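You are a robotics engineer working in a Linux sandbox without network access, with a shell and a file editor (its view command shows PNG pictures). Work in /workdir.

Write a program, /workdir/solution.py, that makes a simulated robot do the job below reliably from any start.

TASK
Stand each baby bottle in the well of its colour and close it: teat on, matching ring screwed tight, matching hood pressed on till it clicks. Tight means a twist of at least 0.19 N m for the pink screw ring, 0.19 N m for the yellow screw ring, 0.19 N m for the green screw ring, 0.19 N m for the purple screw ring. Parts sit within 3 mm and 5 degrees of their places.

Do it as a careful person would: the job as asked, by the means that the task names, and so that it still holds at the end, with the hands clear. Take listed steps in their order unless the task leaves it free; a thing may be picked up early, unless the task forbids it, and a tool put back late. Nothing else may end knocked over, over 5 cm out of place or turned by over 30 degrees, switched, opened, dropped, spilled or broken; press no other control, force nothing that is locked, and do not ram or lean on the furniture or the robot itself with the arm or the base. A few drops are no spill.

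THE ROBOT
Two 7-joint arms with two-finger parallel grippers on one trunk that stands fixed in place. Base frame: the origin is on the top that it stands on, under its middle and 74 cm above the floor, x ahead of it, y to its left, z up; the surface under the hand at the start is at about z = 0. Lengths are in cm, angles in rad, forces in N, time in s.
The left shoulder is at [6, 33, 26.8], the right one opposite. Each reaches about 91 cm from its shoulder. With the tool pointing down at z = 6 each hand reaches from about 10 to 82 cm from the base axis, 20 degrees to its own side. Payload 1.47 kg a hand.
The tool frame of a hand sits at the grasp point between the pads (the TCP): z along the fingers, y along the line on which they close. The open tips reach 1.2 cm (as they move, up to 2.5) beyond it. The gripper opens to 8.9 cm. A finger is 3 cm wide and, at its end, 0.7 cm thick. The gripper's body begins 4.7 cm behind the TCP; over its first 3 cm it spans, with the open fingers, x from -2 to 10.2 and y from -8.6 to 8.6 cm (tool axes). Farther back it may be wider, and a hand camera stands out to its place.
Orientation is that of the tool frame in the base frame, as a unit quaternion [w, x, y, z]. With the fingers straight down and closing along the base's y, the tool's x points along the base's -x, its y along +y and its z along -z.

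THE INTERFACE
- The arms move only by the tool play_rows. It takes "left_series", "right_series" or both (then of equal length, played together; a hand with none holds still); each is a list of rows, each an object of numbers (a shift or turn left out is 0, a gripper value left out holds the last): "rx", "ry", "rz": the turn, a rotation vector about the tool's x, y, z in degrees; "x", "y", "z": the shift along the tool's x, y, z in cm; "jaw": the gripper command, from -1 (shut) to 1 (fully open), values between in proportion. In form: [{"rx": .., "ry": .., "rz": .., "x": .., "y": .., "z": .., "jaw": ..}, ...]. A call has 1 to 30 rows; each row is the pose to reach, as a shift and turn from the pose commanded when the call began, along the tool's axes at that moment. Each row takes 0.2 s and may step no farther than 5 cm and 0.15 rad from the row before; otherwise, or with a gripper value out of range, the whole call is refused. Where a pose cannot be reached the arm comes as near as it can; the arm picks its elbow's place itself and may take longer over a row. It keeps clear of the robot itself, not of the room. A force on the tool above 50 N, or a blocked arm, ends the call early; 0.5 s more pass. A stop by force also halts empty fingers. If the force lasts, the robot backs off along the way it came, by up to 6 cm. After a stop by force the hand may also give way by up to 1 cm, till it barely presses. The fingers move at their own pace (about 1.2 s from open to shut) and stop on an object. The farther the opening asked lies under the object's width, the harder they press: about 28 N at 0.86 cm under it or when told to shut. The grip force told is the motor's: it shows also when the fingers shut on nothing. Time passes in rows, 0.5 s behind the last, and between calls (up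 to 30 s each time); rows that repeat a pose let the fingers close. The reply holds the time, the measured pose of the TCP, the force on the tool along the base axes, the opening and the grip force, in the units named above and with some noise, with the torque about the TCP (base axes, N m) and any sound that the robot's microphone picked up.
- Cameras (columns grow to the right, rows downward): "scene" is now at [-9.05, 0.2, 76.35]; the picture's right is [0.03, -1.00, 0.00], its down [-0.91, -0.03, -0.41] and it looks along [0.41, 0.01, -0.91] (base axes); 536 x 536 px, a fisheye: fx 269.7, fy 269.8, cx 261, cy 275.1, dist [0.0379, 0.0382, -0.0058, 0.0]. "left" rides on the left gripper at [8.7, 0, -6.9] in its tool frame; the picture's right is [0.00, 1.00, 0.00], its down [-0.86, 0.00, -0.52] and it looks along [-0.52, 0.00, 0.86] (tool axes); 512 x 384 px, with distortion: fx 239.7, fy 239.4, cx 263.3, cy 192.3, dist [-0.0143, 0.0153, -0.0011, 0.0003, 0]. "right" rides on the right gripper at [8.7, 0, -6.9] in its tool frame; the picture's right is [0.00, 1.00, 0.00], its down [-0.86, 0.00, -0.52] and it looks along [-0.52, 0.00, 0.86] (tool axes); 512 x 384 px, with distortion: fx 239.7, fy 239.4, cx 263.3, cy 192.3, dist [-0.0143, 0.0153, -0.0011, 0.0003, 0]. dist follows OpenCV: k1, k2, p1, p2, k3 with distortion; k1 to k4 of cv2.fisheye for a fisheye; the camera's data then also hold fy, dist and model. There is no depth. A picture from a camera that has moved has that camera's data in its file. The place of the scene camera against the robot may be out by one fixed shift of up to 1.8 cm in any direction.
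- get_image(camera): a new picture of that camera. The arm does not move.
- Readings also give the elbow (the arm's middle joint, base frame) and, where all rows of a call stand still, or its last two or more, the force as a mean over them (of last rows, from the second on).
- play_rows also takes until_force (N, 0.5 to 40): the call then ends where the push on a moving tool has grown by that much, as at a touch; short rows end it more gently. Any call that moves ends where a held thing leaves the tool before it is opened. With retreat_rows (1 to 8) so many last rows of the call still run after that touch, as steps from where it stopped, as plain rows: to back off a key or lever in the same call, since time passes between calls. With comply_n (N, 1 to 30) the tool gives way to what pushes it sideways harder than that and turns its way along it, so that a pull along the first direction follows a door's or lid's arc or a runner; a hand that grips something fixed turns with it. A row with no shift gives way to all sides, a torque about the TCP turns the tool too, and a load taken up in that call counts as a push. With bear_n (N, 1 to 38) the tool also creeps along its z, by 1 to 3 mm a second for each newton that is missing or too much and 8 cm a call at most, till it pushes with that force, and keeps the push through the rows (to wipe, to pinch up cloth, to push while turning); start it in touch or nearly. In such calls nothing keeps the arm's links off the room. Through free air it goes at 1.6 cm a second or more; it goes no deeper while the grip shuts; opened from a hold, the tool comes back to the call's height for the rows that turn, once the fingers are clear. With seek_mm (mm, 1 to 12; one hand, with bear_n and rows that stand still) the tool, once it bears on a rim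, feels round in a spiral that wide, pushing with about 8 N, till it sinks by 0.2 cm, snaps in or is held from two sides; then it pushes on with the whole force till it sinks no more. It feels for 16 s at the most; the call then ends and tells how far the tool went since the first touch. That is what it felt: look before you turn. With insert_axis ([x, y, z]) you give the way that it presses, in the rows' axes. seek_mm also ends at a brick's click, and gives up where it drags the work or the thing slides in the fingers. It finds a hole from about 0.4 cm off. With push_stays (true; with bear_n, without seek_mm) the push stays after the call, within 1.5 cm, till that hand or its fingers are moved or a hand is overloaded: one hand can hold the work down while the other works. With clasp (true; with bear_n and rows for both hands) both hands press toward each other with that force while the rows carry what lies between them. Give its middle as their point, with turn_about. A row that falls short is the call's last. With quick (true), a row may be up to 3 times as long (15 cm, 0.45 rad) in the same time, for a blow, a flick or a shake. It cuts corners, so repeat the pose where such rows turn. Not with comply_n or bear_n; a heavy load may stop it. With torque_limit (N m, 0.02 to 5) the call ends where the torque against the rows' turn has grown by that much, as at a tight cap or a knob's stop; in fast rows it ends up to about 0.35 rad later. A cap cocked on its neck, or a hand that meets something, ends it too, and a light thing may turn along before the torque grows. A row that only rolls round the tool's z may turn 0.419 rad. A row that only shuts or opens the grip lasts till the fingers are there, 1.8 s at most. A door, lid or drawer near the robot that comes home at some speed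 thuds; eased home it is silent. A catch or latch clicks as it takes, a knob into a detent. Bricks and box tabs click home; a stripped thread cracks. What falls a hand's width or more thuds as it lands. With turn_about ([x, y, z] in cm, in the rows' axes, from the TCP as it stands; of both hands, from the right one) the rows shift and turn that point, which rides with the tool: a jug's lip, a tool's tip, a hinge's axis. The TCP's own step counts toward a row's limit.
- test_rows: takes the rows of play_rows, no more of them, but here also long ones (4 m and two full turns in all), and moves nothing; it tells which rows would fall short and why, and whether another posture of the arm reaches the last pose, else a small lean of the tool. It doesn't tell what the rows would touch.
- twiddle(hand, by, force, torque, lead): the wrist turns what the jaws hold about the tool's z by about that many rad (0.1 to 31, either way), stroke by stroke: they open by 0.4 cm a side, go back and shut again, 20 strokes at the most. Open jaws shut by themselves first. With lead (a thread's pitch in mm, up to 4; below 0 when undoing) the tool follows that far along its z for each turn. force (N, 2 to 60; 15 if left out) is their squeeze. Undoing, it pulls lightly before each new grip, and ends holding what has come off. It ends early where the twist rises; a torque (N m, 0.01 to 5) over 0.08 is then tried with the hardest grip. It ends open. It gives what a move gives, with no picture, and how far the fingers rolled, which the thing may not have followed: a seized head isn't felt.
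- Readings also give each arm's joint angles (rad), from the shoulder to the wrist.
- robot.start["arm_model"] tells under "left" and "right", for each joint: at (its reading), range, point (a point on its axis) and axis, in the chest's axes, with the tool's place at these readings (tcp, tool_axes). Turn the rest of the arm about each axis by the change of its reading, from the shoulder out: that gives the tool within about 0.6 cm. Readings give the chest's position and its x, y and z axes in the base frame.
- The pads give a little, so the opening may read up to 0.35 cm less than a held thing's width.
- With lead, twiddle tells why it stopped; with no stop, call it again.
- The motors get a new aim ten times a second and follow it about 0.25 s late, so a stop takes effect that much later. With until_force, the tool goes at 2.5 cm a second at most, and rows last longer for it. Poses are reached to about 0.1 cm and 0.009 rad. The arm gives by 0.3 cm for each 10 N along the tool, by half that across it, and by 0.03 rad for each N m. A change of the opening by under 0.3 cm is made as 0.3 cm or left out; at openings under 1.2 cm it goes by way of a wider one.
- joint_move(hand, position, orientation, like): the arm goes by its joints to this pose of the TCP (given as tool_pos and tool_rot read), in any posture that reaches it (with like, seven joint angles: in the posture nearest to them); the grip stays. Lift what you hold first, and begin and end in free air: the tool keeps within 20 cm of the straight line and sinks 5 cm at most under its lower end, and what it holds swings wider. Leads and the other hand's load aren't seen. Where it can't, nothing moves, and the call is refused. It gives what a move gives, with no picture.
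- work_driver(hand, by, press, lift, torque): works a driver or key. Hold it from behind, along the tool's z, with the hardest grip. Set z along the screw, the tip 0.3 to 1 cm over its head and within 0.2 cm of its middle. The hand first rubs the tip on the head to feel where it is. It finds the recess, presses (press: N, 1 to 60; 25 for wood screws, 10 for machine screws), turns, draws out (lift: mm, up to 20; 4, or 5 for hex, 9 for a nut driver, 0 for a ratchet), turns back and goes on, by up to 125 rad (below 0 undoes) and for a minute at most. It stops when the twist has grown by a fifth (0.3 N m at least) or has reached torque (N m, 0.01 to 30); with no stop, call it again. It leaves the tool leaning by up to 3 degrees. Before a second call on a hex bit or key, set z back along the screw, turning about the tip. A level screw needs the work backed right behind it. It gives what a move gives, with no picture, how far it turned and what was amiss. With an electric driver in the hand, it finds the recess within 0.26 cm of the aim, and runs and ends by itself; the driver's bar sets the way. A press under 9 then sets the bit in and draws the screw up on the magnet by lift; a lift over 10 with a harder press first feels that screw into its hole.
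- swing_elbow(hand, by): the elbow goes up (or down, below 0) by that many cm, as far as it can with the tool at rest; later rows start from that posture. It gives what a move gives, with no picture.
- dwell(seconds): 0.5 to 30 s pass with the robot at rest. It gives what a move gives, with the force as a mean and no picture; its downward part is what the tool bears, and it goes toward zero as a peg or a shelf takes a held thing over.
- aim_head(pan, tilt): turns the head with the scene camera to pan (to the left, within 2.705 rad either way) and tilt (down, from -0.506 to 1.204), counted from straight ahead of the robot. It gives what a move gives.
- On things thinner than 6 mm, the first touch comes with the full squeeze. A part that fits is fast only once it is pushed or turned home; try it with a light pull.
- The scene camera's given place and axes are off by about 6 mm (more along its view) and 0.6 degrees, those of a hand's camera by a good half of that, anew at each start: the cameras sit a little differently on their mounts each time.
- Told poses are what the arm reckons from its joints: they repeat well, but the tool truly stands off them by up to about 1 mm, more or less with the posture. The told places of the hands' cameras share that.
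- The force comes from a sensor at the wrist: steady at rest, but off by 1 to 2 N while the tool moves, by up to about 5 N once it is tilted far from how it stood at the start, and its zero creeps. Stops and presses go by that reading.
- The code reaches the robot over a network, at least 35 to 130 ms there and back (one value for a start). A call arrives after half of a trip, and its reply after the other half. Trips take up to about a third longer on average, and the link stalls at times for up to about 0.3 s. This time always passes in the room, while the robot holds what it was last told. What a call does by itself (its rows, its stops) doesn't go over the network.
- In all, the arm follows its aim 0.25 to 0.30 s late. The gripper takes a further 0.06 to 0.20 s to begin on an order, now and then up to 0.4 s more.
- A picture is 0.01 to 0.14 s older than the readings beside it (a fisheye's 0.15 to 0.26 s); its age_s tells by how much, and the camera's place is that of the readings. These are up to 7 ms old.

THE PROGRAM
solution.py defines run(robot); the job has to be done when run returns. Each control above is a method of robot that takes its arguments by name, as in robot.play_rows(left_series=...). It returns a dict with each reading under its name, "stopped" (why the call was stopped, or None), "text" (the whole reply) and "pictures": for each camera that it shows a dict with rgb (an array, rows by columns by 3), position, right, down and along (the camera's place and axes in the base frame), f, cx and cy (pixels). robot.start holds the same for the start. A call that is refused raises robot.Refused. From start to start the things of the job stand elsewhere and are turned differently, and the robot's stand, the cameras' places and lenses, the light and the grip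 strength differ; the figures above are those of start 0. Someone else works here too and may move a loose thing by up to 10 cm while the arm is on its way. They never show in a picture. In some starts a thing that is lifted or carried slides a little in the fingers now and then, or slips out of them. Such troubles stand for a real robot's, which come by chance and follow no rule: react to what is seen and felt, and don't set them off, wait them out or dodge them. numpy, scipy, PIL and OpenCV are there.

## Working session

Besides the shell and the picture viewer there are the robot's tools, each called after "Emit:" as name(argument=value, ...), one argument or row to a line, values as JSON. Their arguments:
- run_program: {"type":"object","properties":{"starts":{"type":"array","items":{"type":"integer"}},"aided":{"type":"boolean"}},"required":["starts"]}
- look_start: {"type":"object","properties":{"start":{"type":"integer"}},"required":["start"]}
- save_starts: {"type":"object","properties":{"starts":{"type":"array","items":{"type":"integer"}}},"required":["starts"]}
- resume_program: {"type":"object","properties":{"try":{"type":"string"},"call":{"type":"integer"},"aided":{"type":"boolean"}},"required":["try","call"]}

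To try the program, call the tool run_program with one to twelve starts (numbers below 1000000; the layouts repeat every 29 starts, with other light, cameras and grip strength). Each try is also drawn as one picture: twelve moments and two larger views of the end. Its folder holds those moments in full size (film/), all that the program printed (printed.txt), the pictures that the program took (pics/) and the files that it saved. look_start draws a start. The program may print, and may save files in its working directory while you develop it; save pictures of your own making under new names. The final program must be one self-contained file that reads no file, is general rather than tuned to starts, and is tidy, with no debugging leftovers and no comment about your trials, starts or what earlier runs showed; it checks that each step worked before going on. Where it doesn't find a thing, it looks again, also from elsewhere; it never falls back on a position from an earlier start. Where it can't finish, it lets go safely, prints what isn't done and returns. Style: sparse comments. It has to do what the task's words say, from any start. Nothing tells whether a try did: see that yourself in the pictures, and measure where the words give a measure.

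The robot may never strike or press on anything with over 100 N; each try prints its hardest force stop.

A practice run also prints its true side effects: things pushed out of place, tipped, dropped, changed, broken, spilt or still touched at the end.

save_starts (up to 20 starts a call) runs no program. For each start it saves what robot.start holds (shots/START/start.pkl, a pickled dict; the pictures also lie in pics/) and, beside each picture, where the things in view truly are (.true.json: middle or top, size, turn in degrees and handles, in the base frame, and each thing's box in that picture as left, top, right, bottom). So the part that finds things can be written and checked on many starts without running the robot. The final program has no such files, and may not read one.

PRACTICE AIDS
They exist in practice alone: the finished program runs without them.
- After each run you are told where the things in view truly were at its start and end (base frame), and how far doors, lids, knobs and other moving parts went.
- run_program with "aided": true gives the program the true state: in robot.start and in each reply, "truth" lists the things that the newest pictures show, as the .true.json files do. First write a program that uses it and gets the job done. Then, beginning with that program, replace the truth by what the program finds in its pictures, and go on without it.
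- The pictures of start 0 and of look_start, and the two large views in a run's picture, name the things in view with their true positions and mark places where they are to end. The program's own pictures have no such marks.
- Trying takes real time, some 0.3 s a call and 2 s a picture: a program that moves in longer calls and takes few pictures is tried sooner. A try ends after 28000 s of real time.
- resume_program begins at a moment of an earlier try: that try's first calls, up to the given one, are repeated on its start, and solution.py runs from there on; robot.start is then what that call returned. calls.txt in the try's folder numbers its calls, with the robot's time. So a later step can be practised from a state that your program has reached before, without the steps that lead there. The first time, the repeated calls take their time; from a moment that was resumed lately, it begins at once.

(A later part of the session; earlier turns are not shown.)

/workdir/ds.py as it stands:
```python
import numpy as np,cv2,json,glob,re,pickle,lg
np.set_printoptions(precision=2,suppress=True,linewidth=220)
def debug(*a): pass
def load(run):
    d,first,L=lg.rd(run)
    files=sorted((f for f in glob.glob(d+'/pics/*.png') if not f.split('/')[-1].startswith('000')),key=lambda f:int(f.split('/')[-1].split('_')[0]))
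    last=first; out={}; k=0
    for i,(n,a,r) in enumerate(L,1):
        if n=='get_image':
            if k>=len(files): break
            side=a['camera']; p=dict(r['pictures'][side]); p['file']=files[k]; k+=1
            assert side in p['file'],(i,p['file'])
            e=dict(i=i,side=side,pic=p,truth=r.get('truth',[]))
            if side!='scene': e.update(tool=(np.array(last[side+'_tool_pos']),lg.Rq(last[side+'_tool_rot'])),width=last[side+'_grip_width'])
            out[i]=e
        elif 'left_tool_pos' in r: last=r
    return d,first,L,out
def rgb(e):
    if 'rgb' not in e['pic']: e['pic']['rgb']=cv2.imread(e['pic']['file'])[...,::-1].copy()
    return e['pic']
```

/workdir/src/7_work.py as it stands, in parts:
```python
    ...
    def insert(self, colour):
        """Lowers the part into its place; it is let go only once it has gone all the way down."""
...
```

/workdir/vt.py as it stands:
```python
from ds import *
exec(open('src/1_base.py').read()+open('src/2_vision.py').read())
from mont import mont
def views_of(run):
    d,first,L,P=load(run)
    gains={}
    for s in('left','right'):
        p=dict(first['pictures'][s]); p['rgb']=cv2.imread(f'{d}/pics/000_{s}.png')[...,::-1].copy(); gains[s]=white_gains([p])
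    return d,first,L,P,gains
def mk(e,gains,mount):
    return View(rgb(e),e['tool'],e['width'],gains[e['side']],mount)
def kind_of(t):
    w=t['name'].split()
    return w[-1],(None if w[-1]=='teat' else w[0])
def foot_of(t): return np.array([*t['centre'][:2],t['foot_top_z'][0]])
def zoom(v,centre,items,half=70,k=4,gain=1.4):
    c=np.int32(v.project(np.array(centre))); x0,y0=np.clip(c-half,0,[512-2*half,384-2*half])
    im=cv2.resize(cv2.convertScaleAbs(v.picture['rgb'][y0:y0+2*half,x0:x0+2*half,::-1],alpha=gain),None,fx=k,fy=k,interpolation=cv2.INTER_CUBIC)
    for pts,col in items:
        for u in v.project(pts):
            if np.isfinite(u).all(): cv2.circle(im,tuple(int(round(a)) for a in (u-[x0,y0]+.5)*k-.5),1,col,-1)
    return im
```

Emit:
run_program(
  starts=[0,1,4],
  aided=true,
)

```text
start 0: the program ran to its end; ended at 2047 s after 1232 calls; force stops 0; side effects: none; picture: runs/028_start0/film.png
truly, at the start (base frame, cm): pink baby bottle middle [52.7, -27.6, 5.8], turned 43.0 degrees; bottle teat middle [21.4, 38.7, 2.2], turned -135.0 degrees; yellow baby bottle middle [32.6, 26.2, 5.8], turned -28.0 degrees; bottle teat middle [18.7, -21.4, 2.2], turned -134.0 degrees; green baby bottle middle [9.5, -11.4, 5.8], turned 1.0 degrees; bottle teat middle [33.0, -10.7, 2.2], turned -52.0 degrees; purple baby bottle middle [41.8, 19.4, 5.8], turned 0.0 degrees; bottle teat middle [8.3, 18.9, 2.2], turned 135.0 degrees; pink screw ring middle [35.6, -20.5, 0.9], turned 109.0 degrees; pink bottle hood middle [32.7, 14.9, 2.3], turned -77.0 degrees; yellow screw ring middle [30.2, -42.7, 0.9], turned 113.0 degrees; yellow bottle hood middle [42.4, 6.7, 2.3], turned -77.0 degrees; green screw ring middle [34.3, 2.3, 0.9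], turned -90.0 degrees; green bottle hood middle [42.3, -48.3, 2.3], turned 76.0 degrees; purple screw ring middle [17.9, 28.8, 0.9], turned 16.0 degrees; purple bottle hood middle [43.0, -3.4, 2.3], turned -75.0 degrees
truly, at the end (base frame, cm): pink baby bottle middle [25.1, 13.2, 6.6], turned -179.0 degrees; bottle teat middle [25.0, 13.1, 14.1], turned -126.0 degrees; yellow baby bottle middle [25.1, 4.5, 6.6], turned -136.0 degrees; green baby bottle middle [25.0, -4.4, 6.6], turned -62.0 degrees; bottle teat middle [24.9, -4.4, 14.1], turned -115.0 degrees; purple baby bottle middle [25.1, -13.2, 6.6], turned 74.0 degrees; bottle teat middle [25.1, 4.4, 14.1], turned 24.0 degrees; pink screw ring middle [25.1, 13.2, 12.1], turned 56.0 degrees; pink bottle hood middle [32.8, 14.8, 2.3], turned -75.0 degrees; yellow screw ring middle [25.1, 4.5, 12.1], turned -78.0 degrees; yellow bottle hood middle [42.5, 6.6, 2.3], turned -75.0 degrees; green screw ring middle [25.0, -4.4, 12.1], turned -20.0 degrees; green bottle hood middle [42.4, -48.3, 2.3], turned 76.0 degrees; purple screw ring middle [25.1, -13.2, 12.1], turned -80.0 degrees; purple bottle hood middle [25.1, -13.2, 14.8], turned -76.0 degrees
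pink hood the pink hood could not be picked up
pink hood the pink hood could not be picked up
pink hood the pink hood could not be picked up
yellow hood the yellow hood could not be picked up
yellow hood the yellow hood could not be picked up
yellow hood the yellow hood could not be picked up
green hood the green hood is not where it was
green hood the green hood is not where it was
green hood the green hood is not where it was
{'pink': 3, 'yellow': 3, 'green': 3, 'purple': 4}

start 1: the program ran to its end; ended at 2015 s after 1233 calls; force stops 0; side effects: none; picture: runs/028_start1/film.png
truly, at the start (base frame, cm): pink baby bottle middle [11.1, -10.6, 5.8], turned 98.0 degrees; yellow baby bottle middle [42.2, 45.2, 5.8], turned 25.0 degrees; bottle teat middle [33.7, 23.3, 2.2], turned -136.0 degrees; green baby bottle middle [17.0, 1.1, 5.8], turned -21.0 degrees; bottle teat middle [33.5, -41.6, 2.2], turned 81.0 degrees; purple baby bottle middle [32.6, 34.2, 5.8], turned -133.0 degrees; bottle teat middle [9.7, 15.7, 2.2], turned 38.0 degrees; pink screw ring middle [9.7, -19.6, 0.9], turned 75.0 degrees; pink bottle hood middle [41.1, 10.0, 2.3], turned -151.0 degrees; yellow screw ring middle [36.7, -12.8, 0.9], turned 175.0 degrees; yellow bottle hood middle [28.6, 56.8, 2.3], turned -163.0 degrees; green screw ring middle [42.5, 24.1, 0.9], turned -41.0 degrees; green bottle hood middle [46.9, -21.3, 2.3], turned -86.0 degrees; purple screw ring middle [25.4, 44.7, 0.9], turned -178.0 degrees; purple bottle hood middle [35.2, 0.2, 2.3], turned -167.0 degrees; leaflet middle [59.3, 9.3, 13.3], turned -94.0 degrees
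truly, at the end (base frame, cm): pink baby bottle middle [25.0, 23.3, 6.6], turned 166.0 degrees; yellow baby bottle middle [25.1, 14.4, 6.6], turned 76.0 degrees; bottle teat middle [25.2, 14.3, 14.1], turned -52.0 degrees; green baby bottle middle [25.1, 5.6, 6.6], turned 31.0 degrees; bottle teat middle [25.0, -3.1, 14.1], turned 68.0 degrees; purple baby bottle middle [24.9, -3.1, 6.6], turned 105.0 degrees; pink bottle hood middle [25.0, 23.3, 14.8], turned -144.0 degrees; yellow screw ring middle [25.1, 14.4, 12.2], turned 148.0 degrees; yellow bottle hood middle [28.7, 58.3, 2.3], turned -165.0 degrees; green screw ring middle [25.1, 5.6, 12.1], turned 177.0 degrees; green bottle hood middle [25.1, 5.6, 14.8], turned -36.0 degrees; purple screw ring middle [24.9, -3.1, 12.1], turned -171.0 degrees; purple bottle hood middle [35.1, 0.1, 2.3], turned -165.0 degrees
green bottle the green bottle is not where it was
yellow hood the yellow hood could not be picked up
yellow hood the yellow hood could not be picked up
yellow hood the yellow hood could not be picked up
purple hood the purple hood could not be picked up
purple hood the purple hood could not be picked up
purple hood the purple hood could not be picked up
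{'pink': 4, 'yellow': 3, 'green': 4, 'purple': 3}

start 4: the program ran to its end; ended at 136 s after 80 calls; force stops 0; side effects: none; picture: runs/028_start4/film.png
truly, at the start (base frame, cm): pink baby bottle middle [42.9, 5.1, 5.8], turned -95.0 degrees; bottle teat middle [42.8, 60.2, 2.2], turned -124.0 degrees; yellow baby bottle middle [17.8, 19.7, 5.8], turned 134.0 degrees; bottle teat middle [45.6, 24.1, 2.2], turned -173.0 degrees; green baby bottle middle [35.3, -16.0, 5.8], turned -113.0 degrees; bottle teat middle [18.2, -2.6, 2.2], turned 132.0 degrees; purple baby bottle middle [36.7, 41.4, 5.8], turned -57.0 degrees; bottle teat middle [37.3, 19.6, 2.2], turned 177.0 degrees; pink screw ring middle [44.8, -12.9, 0.9], turned 113.0 degrees; pink bottle hood middle [19.0, 44.5, 2.3], turned 139.0 degrees; yellow screw ring middle [12.4, -13.4, 0.9], turned -151.0 degrees; yellow bottle hood middle [44.7, 51.4, 2.3], turned 26.0 degrees; green screw ring middle [33.4, 55.3, 0.9], turned 7.0 degrees; green bottle hood middle [36.8, -30.5, 2.3], turned 21.0 degrees; purple bottle hood middle [34.8, 1.2, 2.3], turned 177.0 degrees; leaflet middle [61.8, 23.9, 13.3], turned -84.0 degrees
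truly, at the end (base frame, cm): pink baby bottle middle [25.1, 33.2, 6.6], turned -85.0 degrees; bottle teat middle [42.8, 60.2, 2.2], turned -124.0 degrees; yellow baby bottle middle [17.8, 19.7, 5.8], turned 134.0 degrees; bottle teat middle [45.6, 24.1, 2.2], turned -173.0 degrees; green baby bottle middle [35.3, -16.0, 5.8], turned -113.0 degrees; bottle teat middle [18.2, -2.6, 2.2], turned 132.0 degrees; purple baby bottle middle [36.7, 41.4, 5.8], turned -57.0 degrees; bottle teat middle [37.3, 19.6, 2.2], turned 177.0 degrees; pink screw ring middle [44.8, -12.9, 0.9], turned 113.0 degrees; pink bottle hood middle [19.0, 44.5, 2.3], turned 139.0 degrees; yellow screw ring middle [12.4, -13.4, 0.9], turned -151.0 degrees; yellow bottle hood middle [44.7, 51.4, 2.3], turned 26.0 degrees; green screw ring middle [33.4, 55.3, 0.9], turned 7.0 degrees; green bottle hood middle [36.8, -30.5, 2.3], turned 21.0 degrees; purple screw ring middle [14.1, 60.8, 0.9], turned 151.0 degrees; purple bottle hood middle [34.8, 1.2, 2.3], turned 177.0 degrees
pink bottle the right hand fell short

    ~~~~~~~~~~~~~^^^^^
  File "solution.py", line 843, in withdraw
    arm.rise(HOVER)
    ~~~~~~~~^^^^^^^
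  File "solution.py", line 612, in rise
    self.move(np.r_[self.aim[:2], height], width=width)
    ~~~~~~~~~^^^^^^^^^^^^^^^^^^^^^^^^^^^^^^^^^^^^^^^^^^
  File "solution.py", line 599, in move
    raise Setback(f"the {self.side} hand fell short")
<run_path>.Setback: the right hand fell short
```

```bash
cd /workdir; for d in runs/028*; do echo $d; ls -l --time-style=full-iso $d | awk '{print $7,$9}' | tr '\n' ' '; echo; ls $d/pics/*.png | wc -l; ls -l --time-style=full-iso $d/pics | awk '{print $7}' | sort | sed -n '2p;$p'; done; grep -n "=====\|SETBACK" runs/028_start0/notes.txt | cut -c1-100 | head -40
```

```text
runs/028_start0
  00:00:00.000000000 calls.txt 18:14:52.733845281 film 00:00:00.000000000 film.png 18:13:35.201848763 log.pkl 18:13:35.211295366 notes.txt 18:13:33.704939301 pics 18:13:35.105848767 printed.txt 17:22:02.402166242 solution.py 
231
00:00:00.000000000
00:00:00.000000000
runs/028_start1
  00:00:00.000000000 calls.txt 18:14:42.941845721 film 00:00:00.000000000 film.png 18:13:26.129849170 log.pkl 18:13:26.137765123 notes.txt 18:13:24.886419023 pics 18:13:26.049849174 printed.txt 17:22:01.314925864 solution.py 
226
00:00:00.000000000
00:00:00.000000000
runs/028_start4
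  00:00:00.000000000 calls.txt 17:29:51.329966598 film 00:00:00.000000000 film.png 17:29:27.085967687 log.pkl 17:29:27.089015940 notes.txt 17:29:23.093850942 pics 17:29:27.077967687 printed.txt 17:22:02.685082005 solution.py 
23
00:00:00.000000000
00:00:00.000000000
37:[47] ===== pink 0
51:[69] ===== yellow 0
65:[93] ===== green 0
79:[115] ===== purple 0
94:[135] ===== pink 1
115:[176] ===== yellow 1
129:[200] ===== green 1
143:[221] ===== purple 1
157:[245] ===== pink 2
197:[357] ===== yellow 2
236:[469] ===== green 2
278:[589] ===== purple 2
319:[710] ===== pink 3
340:[764] SETBACK the pink hood could not be picked up
367:[830] SETBACK the pink hood could not be picked up
394:[898] SETBACK the pink hood could not be picked up
400:[916] ===== yellow 3
421:[964] SETBACK the yellow hood could not be picked up
447:[1032] SETBACK the yellow hood could not be picked up
474:[1099] SETBACK the yellow hood could not be picked up
481:[1117] ===== green 3
486:[1121] SETBACK the green hood is not where it was
502:[1157] SETBACK the green hood is not where it was
513:[1180] SETBACK the green hood is not where it was
519:[1198] ===== purple 3
```

```bash
cd /workdir; awk '/===== pink 3/{f=1} f' runs/028_start0/notes.txt | grep -v "test every\|locate.*12.00" | cut -c1-180 | head -24; echo ...; awk '/===== green 3/{f=1} f' runs/028_start0/notes.txt | grep -v "test every\|found\|rejected" | cut -c1-180 | head -50
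```

```text
[710] ===== pink 3
[717] pick pink hood left lean 16.00 fold 0 cost 2.03
[718] locate pink hood 1.50 score 0.49 quality 0.78 [32.61 14.92  0.  ]
[721] locate pink hood 1.50 score 0.54 quality 0.81 [32.57 14.94  0.  ]
[724] MISSED pink hood
[730] pick pink hood left lean 16.00 fold 0 cost 1.89
[731] locate pink hood 1.50 score 0.49 quality 0.75 [32.6  14.97  0.  ]
[734] locate pink hood 1.50 score 0.55 quality 0.81 [32.58 15.    0.  ]
[737] MISSED pink hood
[743] pick pink hood left lean 16.00 fold 0 cost 1.88
[744] locate pink hood 1.50 score 0.49 quality 0.75 [32.62 14.96  0.  ]
[747] locate pink hood 1.50 score 0.54 quality 0.81 [32.59 14.97  0.  ]
[749] MISSED pink hood
[755] pick pink hood left lean 16.00 fold 0 cost 1.86
[756] locate pink hood 1.50 score 0.49 quality 0.77 [32.65 14.92  0.  ]
[759] locate pink hood 1.50 score 0.54 quality 0.80 [32.6  14.93  0.  ]
[762] MISSED pink hood
[764] SETBACK the pink hood could not be picked up
[782] found hood purple [43.  -3.5  0. ] 2.10
[782] found hood yellow [42.   6.5  0. ] 2.04
[782] found hood pink [33.  14.5  0. ] 0.97
[782] found hood green [ 42.  -48.5   0. ] 0.75
[782]   rejected hood yellow [ 61. -73.   0.] 0.02
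[782] missing ()
...
[1117] ===== green 3
[1120] pick green hood right lean 0.00 fold 0 cost 0.00
[1121] locate green hood 1.50 score 0.03 quality 0.34 [ 41.44 -48.39   0.  ]
[1121] locate green hood 13.00 score 0.03 quality 0.34 [ 41.44 -48.39   0.  ]
[1121] SETBACK the green hood is not where it was
[1139] missing ()
[1143] pick green hood right lean 0.00 fold 0 cost 0.00
[1144] locate green hood 1.50 score 0.11 quality 0.53 [ 41.86 -48.4    0.  ]
[1147] locate green hood 1.50 score 0.34 quality 0.69 [ 42.18 -48.34   0.  ]
[1150] MISSED green hood
[1156] pick green hood right lean 0.00 fold 0 cost 0.00
[1157] locate green hood 1.50 score 0.07 quality 0.50 [ 41.91 -48.39   0.  ]
[1157] locate green hood 13.00 score 0.07 quality 0.50 [ 41.91 -48.39   0.  ]
[1157] SETBACK the green hood is not where it was
[1175] missing ()
[1179] pick green hood right lean 0.00 fold 0 cost 0.00
[1180] locate green hood 1.50 score 0.08 quality 0.36 [ 42.29 -48.48   0.  ]
[1180] locate green hood 13.00 score 0.03 quality 0.47 [ 41.88 -48.4    0.  ]
[1180] SETBACK the green hood is not where it was
[1198] missing ()
[1198] ===== purple 3
[1203] pick purple hood right lean 0.00 fold 0 cost 0.06
[1204] locate purple hood 1.50 score 0.38 quality 0.77 [42.92 -3.51  0.  ]
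[1207] locate purple hood 1.50 score 0.49 quality 0.88 [42.89 -3.43  0.  ]
[1211] in hand purple hood quality 0.93 shift [0.03 0.02 0.  ] pivot 0.00 foot [42.9  -3.47  0.  ]
[1212] carry at 21.67 goal cost 0.08
[1214] in hand purple hood quality 0.71 shift [-0.1   0.02  0.06] pivot -0.95 foot [ 24.79 -13.16  17.36]
[1214] seat bottle purple quality 0.84 shift [-0.01  0.07  0.  ] [ 25.  -13.2   0.8]
[1216] put purple hood False high -0.48 off [-0.04  0.05 -0.48] [-0.9  0.8 -1.3]
[1217] hood [ 25.02 -13.07  12.33] stopped in row 12 (right hand): the force on the tool changed by as much as was asked; the commanded pose now lies on the row's line, as far alon
[1218] in hand purple hood quality 0.60 shift [ 0.14  0.01 -0.19] pivot 0.95 foot [ 25.1  -13.18  12.53]
[1221] seat bottle purple quality 0.75 shift [ 0.04 -0.08  0.  ] [ 25.04 -13.28   0.8 ]
[1221] check ([ 25.2  -13.54  13.  ], [-0.   -0.02  1.  ], 0.59)
[1228] hood touch [ 25.05 -13.23  19.43] [-0.9 -0.2 -1.7] False
[1229] hood press [ 25.22 -13.    19.43] [-0.8 -0.1 -0.3] False
```

```bash
cd /workdir; python3 lg.py runs/028_start0 718 726 "pink bottle hood" | cut -c1-260; python3 lg.py runs/028_start0 1209 1232 "purple bottle hood" | cut -c1-330;  sed -n 165,197p runs/028_start0/notes.txt | cut -c1-170
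```

```text
718 img left [32.7, 14.9, 2.3]/0/-77
      [718] locate pink hood 1.50 score 0.49 quality 0.78 [32.61 14.92  0.  ]
719 play l n1 t1268 [32.8  14.91 20.99] yaw-0 ln16 F[0.8, 0.1, 0.1] Tz-0.02 w7.05/0.2   [32.7, 14.9, 2.3]/0/-77
720 play l n25 t1273 [32.87 14.9   8.52] yaw-0 ln16 F[0.7, 0.5, 0.1] Tz0.0 w7.05/0.1 {'until_force': 6}  [32.7, 14.9, 2.3]/0/-77
721 img left [32.7, 14.9, 2.3]/0/-77
      [721] locate pink hood 1.50 score 0.54 quality 0.81 [32.57 14.94  0.  ]
722 play l n1 t1274 [32.82 14.95  8.55] yaw-0 ln16 F[0.3, 0.5, -0.3] Tz-0.01 w7.05/0.0   [32.7, 14.9, 2.3]/0/-77
723 play l n9 t1277 [32.8  15.    4.43] yaw0 ln16 F[0.5, 0.3, 0.1] Tz0.0 w7.05/0.1 {'until_force': 6}  [32.7, 14.9, 2.3]/0/-77
724 play l n2 t1279 [32.84 14.98  4.53] yaw1 ln16 F[-0.3, 0.8, 3.7] Tz0.01 w4.89/25.5   [32.7, 15.0, 2.3]/0/-76
      [724] MISSED pink hood
725 play l n2 t1280 [32.85 15.    4.44] yaw0 ln16 F[0.3, 0.3, 0.0] Tz0.0 w6.99/0.1   [32.7, 15.0, 2.3]/0/-76
726 play l n6 t1282 [32.84 14.98 21.04] yaw0 ln16 F[0.4, 0.6, -0.1] Tz0.0 w6.99/0.1   [32.7, 15.0, 2.3]/0/-76
1209 play r n9 t2015 [42.9  -3.49  4.06] yaw-50 ln0 F[-0.8, 0.8, -2.6] Tz-0.02 w6.97/0.1 {'until_force': 6}  [43.0, -3.4, 2.3]/0/-75
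1210 play r n2 t2017 [42.94 -3.45  4.17] yaw-50 ln0 F[-0.9, 0.5, -1.8] Tz-0.02 w4.99/24.5   [43.0, -3.4, 2.3]/0/-75
1211 img right [43.0, -3.4, 2.3]/0/-75
      [1211] in hand purple hood quality 0.93 shift [0.03 0.02 0.  ] pivot 0.00 foot [42.9  -3.47  0.  ]
1212 test every row is in reach [43.0, -3.4, 2.3]/0/-75
      [1212] carry at 21.67 goal cost 0.08
1213 play r n13 t2020 [ 24.88 -13.23  21.59] yaw-50 ln0 F[-0.9, 0.4, -2.4] Tz-0.02 w4.99/24.1   [24.9, -13.2, 19.7]/0/-76
1214 img right [24.9, -13.2, 19.6]/0/-76
      [1214] in hand purple hood quality 0.71 shift [-0.1   0.02  0.06] pivot -0.95 foot [ 24.79 -13.16  17.36]
      [1214] seat bottle purple quality 0.84 shift [-0.01  0.07  0.  ] [ 25.  -13.2   0.8]
1215 play r n1 t2021 [ 25.02 -13.18  21.17] yaw-50 ln1 F[-0.5, 0.2, -2.4] Tz-0.02 w4.99/24.8   [25.1, -13.2, 19.3]/1/-76
1216 play r n18 t2025 [ 25.02 -13.16  16.75] yaw-50 ln1 F[-0.9, 0.8, -1.3] Tz-0.02 w5.51/28.1 {'until_force': 4.0}  [25.1, -13.2, 14.9]/1/-76
      [1216] put purple hood False high -0.48 off [-0.04  0.05 -0.48] [-0.9  0.8 -1.3]
1217 play r n14 t2028 [ 25.08 -13.09  16.56] yaw-50 ln1 F[-0.8, 0.8, -1.0] Tz-0.01 w5.51/27.9 {'until_force': 17} ['heard: snap', "stopped in row 12 (right hand): the force on the tool changed by as much as was asked; the commanded pose now lies on the row's line, as far along as "] [25.2, -13.1, 14.8]/0/-76
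      [1217] hood [ 25.02 -13.07  12.33] stopped in row 12 (right hand): the force on the tool changed by as much as was asked; the commanded pose now lies on the row's line, as far along as the tool got True
1218 img right [25.2, -13.1, 14.8]/0/-76
      [1218] in hand purple hood quality 0.60 shift [ 0.14  0.01 -0.19] pivot 0.95 foot [ 25.1  -13.18  12.53]
1219 play r n2 t2030 [ 25.08 -13.22  16.54] yaw-50 ln1 F[-0.6, 0.6, -2.3] Tz-0.02 w7.05/0.2   [25.1, -13.2, 14.8]/0/-76
1220 play r n3 t2031 [ 25.05 -13.26  23.04] yaw-50 ln1 F[-0.7, 0.7, -2.3] Tz-0.02 w7.05/0.1   [25.1, -13.2, 14.8]/0/-76
1221 img right [25.1, -13.2, 14.8]/0/-76
      [1221] seat bottle purple quality 0.75 shift [ 0.04 -0.08  0.  ] [ 25.04 -13.28   0.8 ]
      [1221] check ([ 25.2  -13.54  13.  ], [-0.   -0.02  1.  ], 0.59)
1222 play r n3 t2033 [ 25.04 -13.26  33.98] yaw-50 ln1 F[-0.3, 0.3, -2.1] Tz-0.03 w7.05/0.0   [25.1, -13.2, 14.8]/0/-76
1223 join r n0 t2034 [ 25.09 -13.27  34.03] yaw0 ln0 F[-0.6, 0.0, -2.3] Tz-0.02 w7.05/0.1   [25.1, -13.2, 14.8]/0/-76
1224 test every row is in reach [25.1, -13.2, 14.8]/0/-76
1225 play r n4 t2036 [ 24.99 -13.24  22.  ] yaw-0 ln0 F[-0.6, 0.2, -2.0] Tz-0.02 w0.0/16.0   [25.1, -13.2, 14.8]/0/-76
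1226 play r n2 t2037 [ 24.99 -13.24  22.02] yaw-0 ln0 F[-0.7, 0.3, -2.2] Tz-0.02 w0.0/16.7   [25.1, -13.2, 14.8]/0/-76
1227 play r n1 t2038 [ 24.99 -13.23  22.  ] yaw-0 ln0 F[-0.7, 0.1, -2.4] Tz-0.02 w0.0/16.9   [25.1, -13.2, 14.8]/0/-76
1228 play r n13 t2041 [ 25.05 -13.23  19.43] yaw-0 ln0 F[-0.9, -0.2, -1.7] Tz-0.02 w0.0/22.0 {'until_force': 3} ["stopped in row 13 (right hand): the force on the tool changed by as much as was asked; the commanded pose now lies on the row's line, as far along as "] [25.1, -13.2, 14.8]/0/-76
      [1228] hood touch [ 25.05 -13.23  19.43] [-0.9 -0.2 -1.7] False
1229 play r n17 t2045 [ 25.22 -13.    19.43] yaw0 ln0 F[-0.8, -0.1, -0.3] Tz-0.02 w0.0/17.2 {'until_force': 24} ["stopped in row 16 (right hand): the force on the tool changed by as much as was asked; the commanded pose now lies on the row's line, as far along as "] [25.2, -13.1, 14.8]/0/-76
      [1229] hood press [ 25.22 -13.    19.43] [-0.8 -0.1 -0.3] False
1230 play r n2 t2046 [ 25.23 -13.04  24.02] yaw-0 ln0 F[-0.4, 0.5, -2.0] Tz-0.02 w0.0/17.0   [25.1, -13.2, 14.8]/0/-76
1231 img right [25.1, -13.2, 14.8]/0/-76
1232 play r n3 t2047 [ 25.24 -13.04  33.96] yaw0 ln0 F[-0.7, 0.4, -2.2] Tz-0.03 w0.0/17.2   [25.1, -13.2, 14.8]/0/-76
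[263] in hand pink ring quality 1.00 shift [-0.04 -0.02 -0.02] pivot 0.03 foot [25.15 12.88 17.49]
[263] seat bottle pink quality 0.72 shift [-0.13 -0.02  0.  ] [25.05 12.98  0.8 ]
[265] put pink ring True high 0.76 off [0.   0.02 0.76] [ 0.   0.  -0.8]
[267] in hand pink ring quality 1.00 shift [-0.01 -0.02  0.02] pivot -0.27 foot [25.   13.01 17.  ]
[267] seat bottle pink quality 0.78 shift [0.02 0.   0.  ] [25.07 12.98  0.8 ]
[269] put pink ring True high -0.03 off [ 0.04  0.11 -0.03] [-0.3  0.3 -0.1]
[270] in hand pink ring quality 0.82 shift [0.01 0.02 0.  ] pivot -0.51 foot [25.13 13.09 11.82]
[273] seat bottle pink quality 0.64 shift [ 0.06 -0.02  0.  ] [25.13 12.96  0.8 ]
[273] check ([25.15 13.   11.85], [0.02 0.03 1.  ], 0.88)
[279] test left hand would fall short: row 12, 13 (row 12: the arm would meet the robot's body; short by 0.0 cm and 0.803 rad; another posture of the arm reaches the last
[284] test right hand would fall short: row 13, 14 (row 13: joint 7 at its end (1 is at the shoulder); short by 0.0 cm and 1.03 rad; another posture of the arm reaches th
[289] test left hand would fall short: row 12, 13 (row 12: the arm would meet the robot's body; short by 0.0 cm and 0.244 rad; another posture of the arm reaches the last
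[294] test right hand would fall short: row 13, 14 (row 13: joint 7 at its end (1 is at the shoulder); short by 0.0 cm and 0.489 rad; another posture of the arm reaches t
[299] test every row is in reach
[300] screw left fold 0 span 2.79 cost 0.09
[301] seat bottle pink quality 0.64 shift [0.1  0.02 0.  ] [25.1  13.22  0.8 ]
[304]   pressed 5.56 [ 0.17 -0.14 14.32] [-1.   1.1 10.6] [0.04 0.19 0.  ]
[305]   turned 2.79 False sank 0.20 [ 0.08 -0.14 14.12] [-1.6  0.9 10.6] [0.02 0.23 0.01] 5.56
[312]   pressed 5.43 [ 0.15 -0.11 14.02] [-1.6  1.1 10.3] [-0.08  0.16  0.02]
[313]   turned 2.79 False sank 0.20 [ 0.11 -0.11 13.82] [-2.1  1.9 11.6] [0.02 0.2  0.03] 5.41
[320]   pressed 5.51 [ 0.14 -0.13 13.88] [-1.2  0.7 11.7] [-0.01  0.15 -0.01]
[321]   turned 2.79 False sank 0.23 [ 0.06 -0.06 13.65] [-1.1  1.   9. ] [0.16 0.09 0.01] 5.51
[328]   pressed 5.56 [ 0.15 -0.14 13.75] [-0.8  1.9 10.7] [-0.02  0.2  -0.01]
[329]   turned 2.79 False sank 0.08 [ 0.08 -0.08 13.67] [-1.3  1.7 10.9] [0.1  0.13 0.02] 5.56
[336]   pressed 5.41 [ 0.12 -0.16 13.81] [-1.1  1.5 11. ] [-0.05  0.27 -0.04]
[337]   turned 2.79 False sank -0.02 [ 0.06  0.01 13.83] [-2.1  3.1 10.4] [0.18 0.14 0.09] 5.41
[344]   pressed 4.81 [ 0.41 -0.44 14.9 ] [-5.8  4.3 37.6] [0.08 0.39 0.09]
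[345]   turned 0.38 True sank 0.07 [ 0.23 -0.38 14.83] [-1.5  0.6  3.1] [0.07 0.12 0.01] 4.68
[351]   pressed 4.81 [ 0.41 -0.47 14.86] [-6.   4.6 37.6] [0.21 0.39 0.15]
[352]   turned 0.12 True sank -0.03 [ 0.3  -0.38 14.89] [-1.5  0.9  3. ] [0.04 0.2  0.  ] 4.81
[357] seat bottle pink quality 0.59 shift [-0.07  0.02  0.  ] [25.03 13.24  0.8 ]
[357] check ([25.03 13.17 11.3 ], [ 0.02 -0.05  1.  ], 0.84)
[357] ===== yellow 2
```

```bash
cd /workdir; python3 lg.py runs/028_start4 47 80 "pink baby" -j | cut -c1-300; awk '/===== green 0/{f=1} f' runs/028_start1/notes.txt | grep -v "test every\|found\|rejected" | cut -c1-180 | head -14; grep -c . runs/028_start1/notes.txt; grep -n "MOVED\|TOUCHED\|RELAY\|corner" runs/028_start*/notes.txt | cut -c1-150
```

```text
47 play l n13 t69 [27.35 18.23 29.04] yaw100 ln0 F[0.0, 0.0, 0.2] Tz0.0 w8.88/0.1 J[-0.6 -1.2  0.7  2.4  0.6  1.7  1.6]   [42.9, 5.1, 5.8]/0/-95
48 img left [42.9, 5.1, 5.8]/0/-95
      [48] calibration 14 sightings, error 0.27 [ 0.21 -0.11 -0.07  0.    0.    0.    0.   25.16 19.93 -1.56]
      [48] card (5.06, ([62. 24.  0.], 0.10))
      [48] found teat None [37.5 19.5  0. ] 5.29
      [48] found hood purple [35.  1.  0.] 5.19
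      [48] found teat None [45.5 24.   0. ] 4.55
      [48] found ring pink [ 45. -13.   0.] 3.97
      [48] found teat None [18.5 -2.5  0. ] 3.78
      [48] found bottle yellow [18.  19.5  0. ] 2.64
      [48] found hood pink [19. 44.  0.] 2.39
      [48] found ring yellow [ 12.5 -13.5   0. ] 2.24
      [48] found bottle pink [43.  5.  0.] 1.77
      [48] found bottle green [ 35.5 -16.    0. ] 1.64
      [48] found ring green [33.5 55.5  0. ] 1.25
      [48] found bottle purple [36.5 41.5  0. ] 1.19
      [48] found ring purple [14.  60.5  0. ] 1.01
      [48] found hood yellow [45.  51.5  0. ] 1.01
      [48] found teat None [42.5 60.   0. ] 0.80
      [48]   rejected ring pink [19.  44.5  0. ] 0.50
      [48] found hood green [ 37.  -30.5   0. ] 0.35
      [48]   rejected hood yellow [ 12.5 -13.5   0. ] 0.32
      [48]   rejected hood green [33.5 55.5  0. ] 0.14
      [48]   rejected hood pink [ 45. -13.   0.] 0.09
      [48]   rejected bottle purple [43.  5.  0.] 0.07
      [48]   rejected teat None [ 13.5 -12.    0. ] 0.07
      [48]   rejected teat None [44.5 50.   0. ] 0.05
      [48]   rejected hood purple [14.  60.5  0. ] 0.04
      [48] missing ()
      [48] corner teat [18.5 -2.5  0. ] (0.01, 0.01)
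      [48] corner pink hood [19. 44.  0.] (2.71, 2.68)
      [48] corner yellow ring [ 12.5 -13.5   0. ] (0.34, 0.34)
      [48] ===== pink 0
49 play l n2 t100 [27.36 17.28 34.07] yaw100 ln0 F[0.2, -0.6, 0.2] Tz0.0 w8.88/0.1 J[-0.6 -1.1  0.6  2.3  0.6  1.8  1.6]   [42.9, 5.1, 5.8]/0/-95
50 join l n0 t103 [49.65 53.18 44.02] yaw25 ln0 F[0.1, -0.2, 0.1] Tz0.01 w8.88/0.0 J[-0.6  0.1  0.1  1.3 -0.   1.7  0. ]   
51 join l n0 t105 [ 9.38 80.85 44.03] yaw86 ln0 F[0.3, -0.3, 0.1] Tz0.01 w8.88/0.1 J[-1.5  0.1 -0.   1.3  0.   1.7 -0. ]   
52 join r n0 t107 [ 51.26 -49.38  44.01] yaw-20 ln0 F[0.0, 0.0, 0.1] Tz0.0 w8.88/0.2 J[-0.5  0.1  0.2  1.3 -0.   1.7  0. ]   
53 join r n0 t110 [43.05  4.95 33.97] yaw-40 ln0 F[0.0, 0.1, 0.1] Tz-0.01 w8.88/0.1 J[ 0.8  0.2  0.   1.5 -0.   1.5  1.5]   [42.9, 5.1, 5.8]/0/-95
54 test every row is in reach [42.9, 5.1, 5.8]/0/-95
55 play r n4 t112 [42.97  5.   21.14] yaw-40 ln0 F[-0.1, 0.2, 0.8] Tz0.0 w7.2/0.0 J[ 0.8  0.2  0.   1.8 -0.   1.1  1.5]   [42.9, 5.1, 5.8]/0/-95
      [55] pick pink bottle right lean 0.00 fold 0 cost 0.21
56 img right [42.9, 5.1, 5.8]/0/-95
      [56] locate teat 12.00 score 0.00 quality 0.58 [44.87 54.59  0.  ]
      [56] locate pink bottle 1.50 score 0.23 quality 0.75 [42.91  5.09  0.  ]
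57 play r n1 t113 [42.86  5.06 21.07] yaw-40 ln0 F[0.0, -0.1, 0.1] Tz-0.01 w7.2/0.0 J[ 0.8  0.2  0.   1.8 -0.   1.1  1.5]   [42.9, 5.1, 5.8]/0/-95
58 play r n12 t116 [42.88  5.08 15.31] yaw-40 ln0 F[0.0, -0.1, 0.4] Tz0.01 w7.2/0.0 J[ 0.8  0.3  0.   1.9 -0.   1.   1.5] {'until_force': 6}  [42.9, 5.1, 5.8]/0/-95
59 img right [42.9, 5.1, 5.8]/0/-95
      [59] locate pink bottle 1.50 score 0.37 quality 0.78 [42.92  5.12  0.  ]
60 play r n1 t117 [42.92  5.12 15.33] yaw-40 ln0 F[-0.1, 0.0, 0.2] Tz0.0 w7.2/0.1 J[ 0.8  0.3  0.   1.9 -0.   0.9  1.5]   [42.9, 5.1, 5.8]/0/-95
61 play r n13 t120 [42.94  5.11  9.23] yaw-40 ln0 F[0.1, 0.0, 0.2] Tz0.0 w7.2/0.0 J[ 0.8  0.4  0.   2.  -0.   0.8  1.5] {'until_force': 6}  [42.9, 5.1, 5.8]/0/-95
62 play r n2 t122 [42.94  5.11  9.28] yaw-40 ln0 F[-0.2, 0.0, 1.0] Tz0.01 w5.25/24.0 J[ 0.8  0.4  0.   2.  -0.   0.8  1.5]   [42.9, 5.1, 5.8]/0/-95
63 img right [42.9, 5.1, 5.8]/0/-95
      [63] in hand pink bottle quality 0.93 shift [-0.1  -0.01  0.  ] pivot 0.00 foot [42.88  5.22  0.  ]
64 test right hand would fall short: row 14, 15, 16, 17, 18, 19 (row 14: the arm would meet the other arm; short by 1.1 cm and 0.017 rad; another posture of the arm reaches the last pose) [42.9, 5.1, 5.8]/0/-95
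65 test right hand would fall short: row 14, 15, 16, 17, 18, 19 (row 14: the arm would meet the other arm; short by 0.8 cm and 0.017 rad; another posture of the arm reaches the last pose) [42.9, 5.1, 5.8]/0/-95
66 test right hand would fall short: row 14, 15, 16, 17, 18, 19 (row 14: the arm would meet the other arm; short by 1.1 cm and 0.017 rad; no clear posture reaches the last pose from here; it does with the too [42.9, 5.1, 5.8]/0/-95
67 test right hand would fall short: row 14, 15, 16, 17, 18 (row 14: the arm would meet the other arm; short by 0.8 cm and 0.0 rad; no clear posture reaches the last pose from here; it does with the tool turn [42.9, 5.1, 5.8]/0/-95
68 test right hand would fall short: row 14, 15, 16, 17, 18 (row 14: the arm would meet the other arm; short by 0.8 cm and 0.017 rad; another posture of the arm reaches the last pose) [42.9, 5.1, 5.8]/0/-95
69 test right hand would fall short: row 14, 15, 16, 17, 18 (row 14: the arm would meet the other arm; short by 0.6 cm and 0.017 rad; another posture of the arm reaches the last pose) [42.9, 5.1, 5.8]/0/-95
70 test every row is in reach [42.9, 5.1, 5.8]/0/-95
      [70] carry at 15.28 goal cost 1.46
71 play r n14 t126 [24.93 32.95 15.11] yaw-30 ln0 F[-0.1, 0.1, -0.3] Tz0.0 w5.25/23.9 J[ 1.2  0.9  0.2  1.  -0.1  1.3  1.9]   [25.0, 32.9, 11.6]/0/-85
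72 img right [25.0, 33.0, 11.7]/0/-85
      [72] in hand pink bottle quality 0.90 shift [0.03 0.01 0.02] pivot 0.22 foot [24.89 33.    5.81]
      [72] seat well pink quality 0.96 shift [0.09 0.03 0.  ] [25.02 33.19  3.4 ]
73 play r n1 t127 [25.11 33.2  13.8 ] yaw-30 ln0 F[0.2, 0.4, 0.8] Tz-0.01 w5.25/24.3 J[ 1.2  0.9  0.2  1.  -0.1  1.3  1.9]   [25.1, 33.2, 10.3]/0/-85
74 play r n17 t131 [25.09 33.21 10.07] yaw-30 ln0 F[-1.0, -1.0, 6.2] Tz-0.03 w5.25/24.9 J[ 1.2  0.9  0.2  1.  -0.1  1.2  1.9] {'until_force': 9.0}  [25.1, 33.2, 6.6]/0/-85
      [74] put pink bottle False high -0.03 off [-0.05  0.09 -0.03] [-1.  -1.   6.2]
75 img right [25.1, 33.2, 6.6]/0/-85
      [75] in hand pink bottle quality 0.88 shift [-0.71  0.01 -0.26] pivot -5.11 foot [24.36 33.63  1.04]
76 play r n2 t133 [25.09 33.2  10.07] yaw-30 ln0 F[0.0, 0.1, 0.2] Tz-0.01 w7.25/0.1 J[ 1.2  0.9  0.2  1.  -0.1  1.2  1.9]   [25.1, 33.2, 6.6]/0/-85
77 play r n5 t134 [25.04 33.18 17.9 ] yaw-30 ln0 F[0.0, -0.2, 0.1] Tz0.0 w7.25/0.0 J[ 1.2  0.9  0.2  0.9 -0.1  1.4  1.9]   [25.1, 33.2, 6.6]/0/-85
      [77] SETBACK the right hand fell short
78 img right [25.1, 33.2, 6.6]/0/-85
79 play r n2 t135 [25.04 33.18 17.88] yaw-30 ln0 F[0.3, 0.1, 0.1] Tz0.0 w6.93/0.1 J[ 1.2  0.9  0.2  0.9 -0.1  1.4  1.9]   [25.1, 33.2, 6.6]/0/-85
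80 play r n2 t136 [25.04 33.18 17.88] yaw-30 ln0 F[0.1, 0.2, 0.3] Tz-0.01 w6.93/0.0 J[ 1.2  0.9  0.2  0.9 -0.1  1.4  1.9]   [25.1, 33.2, 6.6]/0/-85
[93] ===== green 0
[100] pick green bottle right lean 0.00 fold 0 cost 0.01
[101] SETBACK the green bottle is not where it was
[119] missing ((bottle, green))
[133] missing ()
[138] pick green bottle right lean 0.00 fold 0 cost 0.01
[139] locate green bottle 1.50 score 0.10 quality 0.65 [17.09  1.12  0.  ]
[142] locate green bottle 1.50 score 0.29 quality 0.76 [17.12  1.06  0.  ]
[146] in hand green bottle quality 0.91 shift [-0.02 -0.01  0.  ] pivot 0.00 foot [17.12  1.11 -0.  ]
[147] carry at 15.25 goal cost 0.08
[149] in hand green bottle quality 0.93 shift [-0.05 -0.01  0.06] pivot 0.09 foot [25.02  5.66  5.88]
[149] seat well green quality 0.95 shift [ 0.06 -0.1   0.  ] [25.13  5.55  3.4 ]
[151] put green bottle True high -0.07 off [ 0.03  0.06 -0.07] [ 0.  -0.2  0.5]
[152] in hand green bottle quality 0.91 shift [-0.7   0.01 -0.2 ] pivot -4.79 foot [24.61  6.04  0.93]
547
runs/028_start0/notes.txt:33:[47] corner teat [ 18.5 -21.5   0. ] (0.93, 1.45)
runs/028_start0/notes.txt:34:[47] corner purple ring [17.5 28.5  0. ] (2.58, 2.57)
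runs/028_start0/notes.txt:35:[47] corner teat [ 8.5 18.5  0. ] (2.15, 2.15)
runs/028_start0/notes.txt:36:[47] corner teat [21.5 38.5  0. ] (2.67, 2.67)
runs/028_start1/notes.txt:38:[48] corner teat [ 9.5 16.   0. ] (1.45, 1.46)
runs/028_start1/notes.txt:39:[48] corner teat [24.5 37.   0. ] (3.53, 2.30)
runs/028_start1/notes.txt:40:[48] corner pink ring [ 10.  -19.5   0. ] (5.16, 1.76)
runs/028_start1/notes.txt:278:[509] MOVED green ring
runs/028_start1/notes.txt:454:[982] MOVED green hood
runs/028_start4/notes.txt:37:[48] corner teat [18.5 -2.5  0. ] (0.01, 0.01)
runs/028_start4/notes.txt:38:[48] corner pink hood [19. 44.  0.] (2.71, 2.68)
runs/028_start4/notes.txt:39:[48] corner yellow ring [ 12.5 -13.5   0. ] (0.34, 0.34)
```

```bash
cd /workdir; cat > q1.py <<'EOF'
from vt import *
import sys
ims=[]
for a in sys.argv[1:]:
    run,idx=a.split(':')
    d,first,L,P,g=views_of('runs/'+run)
    for i in map(int,idx.split(',')):
        im=rgb(P[i])['rgb'][...,::-1].copy(); cv2.putText(im,f'{run}:{i}',(4,14),0,0.5,(0,255,255),1); ims.append(im)
while len(ims)%3 and len(ims)>3: ims.append(ims[0]*0)
n=min(3,len(ims))
cv2.imwrite('v/q.png',np.vstack([np.hstack(ims[i:i+n]) for i in range(0,len(ims),n)]))
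EOF
python3 q1.py 028_start0:1121,1147,1221 028_start1:101,139,509; python3 lg.py runs/028_start1 100 101 "green baby" | cut -c1-200;  python3 lg.py runs/028_start1 508 510 "green screw" | cut -c1-200; python3 lg.py runs/028_start1 980 983 "green bottle hood" | cut -c1-200
```

```text
100 play r n4 t184 [16.94  1.05 21.  ] yaw-30 ln0 F[0.4, -0.2, -0.6] Tz0.0 w7.16/0.1   [17.0, 1.1, 5.8]/0/-21
      [100] pick green bottle right lean 0.00 fold 0 cost 0.01
101 img right [17.0, 1.1, 5.8]/0/-21
      [101] SETBACK the green bottle is not where it was
508 play l n2 t871 [42.42 24.25  5.45] yaw50 ln0 F[0.2, -0.7, -0.6] Tz0.03 w7.01/0.0 {'until_force': 6}  [37.9, 19.1, 0.9]/0/-44
509 img left [37.9, 19.1, 0.9]/0/-44
      [509] locate green ring 13.00 score 0.55 quality 1.00 [37.8  19.23  0.  ]
      [509] MOVED green ring
510 play l n6 t873 [42.44 24.15 21.  ] yaw50 ln0 F[0.0, -0.6, -0.3] Tz0.03 w7.01/0.1   [37.9, 19.1, 0.9]/0/-44
980 test every row is in reach [46.9, -21.3, 2.3]/0/-86
981 play r n4 t1635 [ 47.03 -20.97  21.01] yaw-0 ln0 F[-0.2, -0.5, 0.4] Tz-0.02 w7.01/0.0   [46.9, -21.3, 2.3]/0/-86
      [981] pick green hood right lean 0.00 fold 0 cost 0.01
982 img right [46.9, -21.3, 2.3]/0/-86
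      [982] locate green hood 1.50 score 0.10 quality 0.53 [ 45.93 -21.3    0.  ]
      [982] MOVED green hood
983 play r n3 t1637 [ 46.98 -21.03  34.  ] yaw-0 ln0 F[-0.4, -0.5, 0.2] Tz-0.04 w7.01/0.0   [46.9, -21.3, 2.3]/0/-86
```

View /workdir/v/q.png

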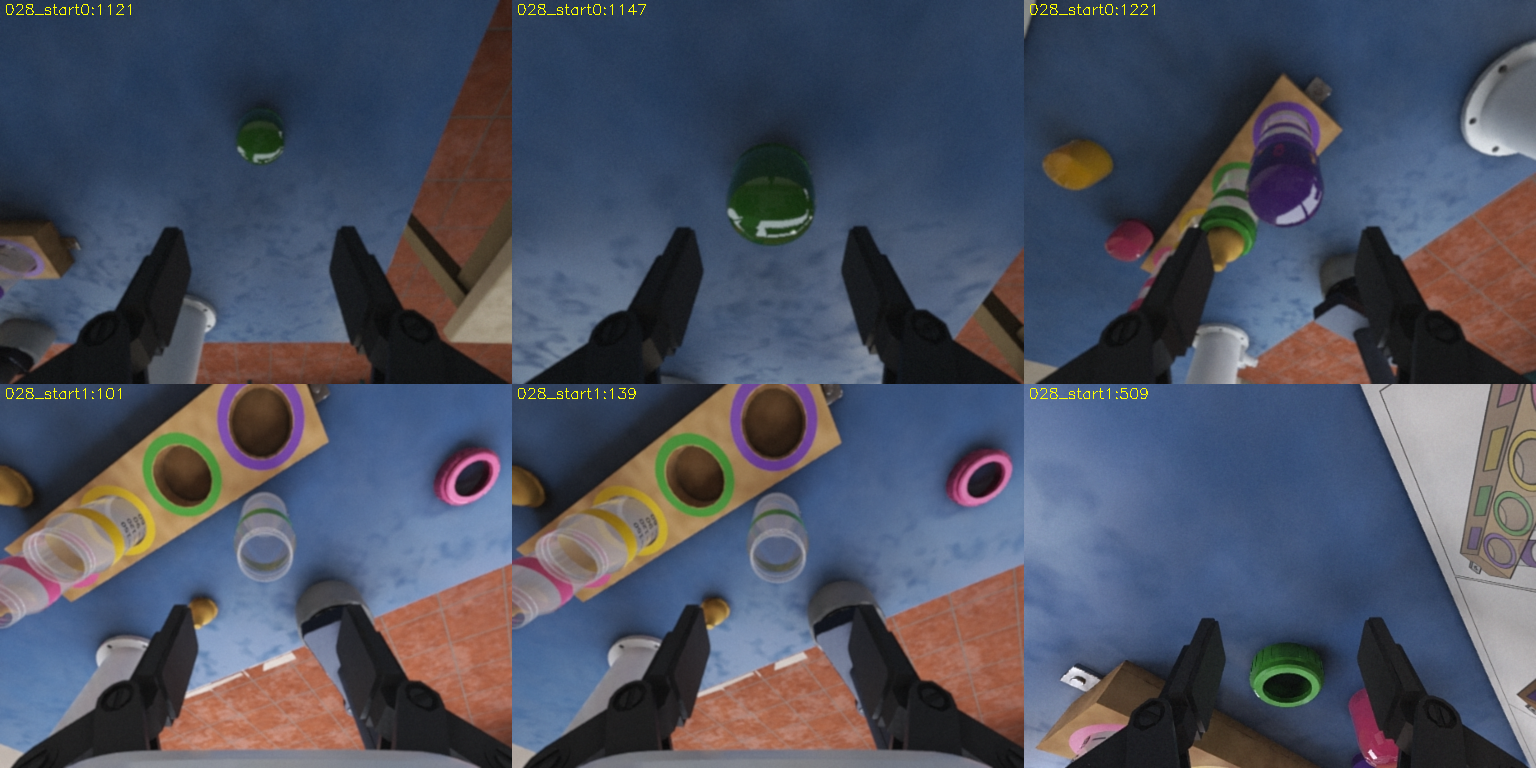

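```bash
cd /workdir; cat > q2.py <<'EOF'
from vt import *
import re,sys,collections
def mounts_of(d):
    # mounts from the notes are rounded; recompute from the calibration pictures
    import ih
    return ih
EOF
sed -n 1,22p ih.py; python3 - <<'EOF'
import sys; sys.path.insert(0,'/workdir')
import os; os.chdir('/workdir')
from ds import *
d,first,L,P=load('runs/028_start0')
print(P[1121]['truth'][0]); print([ (t['name']) for t in P[1221]['truth']])
EOF
```

```text
from vt import *
import sys
def mounts(P,g):
    M={};W={}
    for s in('right','left'):
        ids=[i for i,e in P.items() if e['side']==s and i<60 and abs(e['tool'][1][2,2])>.99 and e['width']>8][:4]
        V=[mk(P[i],g,np.zeros(7)) for i in ids]
        feet=grid(np.array([25,10,3.4]),(10,45),.5); wells={c:search(V,'well',c,feet)[0][1] for c in COLOURS}
        M[s],W[s]=calibrate(V,wells)
    return M,W
if __name__=='__main__':
  for run,groups in (('runs/023_start0',[(57,60),(79,82),(100,103),(122,125,129)]),):
    d,first,L,P,g=views_of(run); M,W=mounts(P,g)
    for grp in groups:
        hold=None
        for i in grp:
            e=P[i]; v=mk(e,g,M[e['side']]); p,R=e['tool']; y=R[:,1]; ah=np.cross(UP,y)
            t=min((t for t in e['truth'] if 'baby' in t['name']),key=lambda t:np.linalg.norm(t['centre'][:2]-p[:2])); k,c=kind_of(t)
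            if hold is None:
                f,a,q=fit([v],k,c,foot_of(t),UP,[.3*ah,.05*y]); hold=(f-p)@R; ax=UP@R
            f0,a0=p+R@hold,R@ax
            f,a,q=fit([v],k,c,f0,a0,[.2*ah,.05*y,.4*UP],.06*y,p+R[:,2]*1.5,clear_foot=True)
{'name': 'pink baby bottle', 'centre': [25.1, 13.2, 6.6], 'size': [5.4, 5.4, 11.6], 'yaw': -179.0, 'tilt': 0, 'foot_top_z': [0.8, 12.4]}
['pink baby bottle', 'bottle teat', 'yellow baby bottle', 'bottle teat', 'green baby bottle', 'bottle teat', 'purple baby bottle', 'bottle teat', 'pink screw ring', 'pink bottle hood', 'yellow screw ring', 'yellow bottle hood', 'green screw ring', 'green bottle hood', 'purple screw ring', 'purple bottle hood']
```

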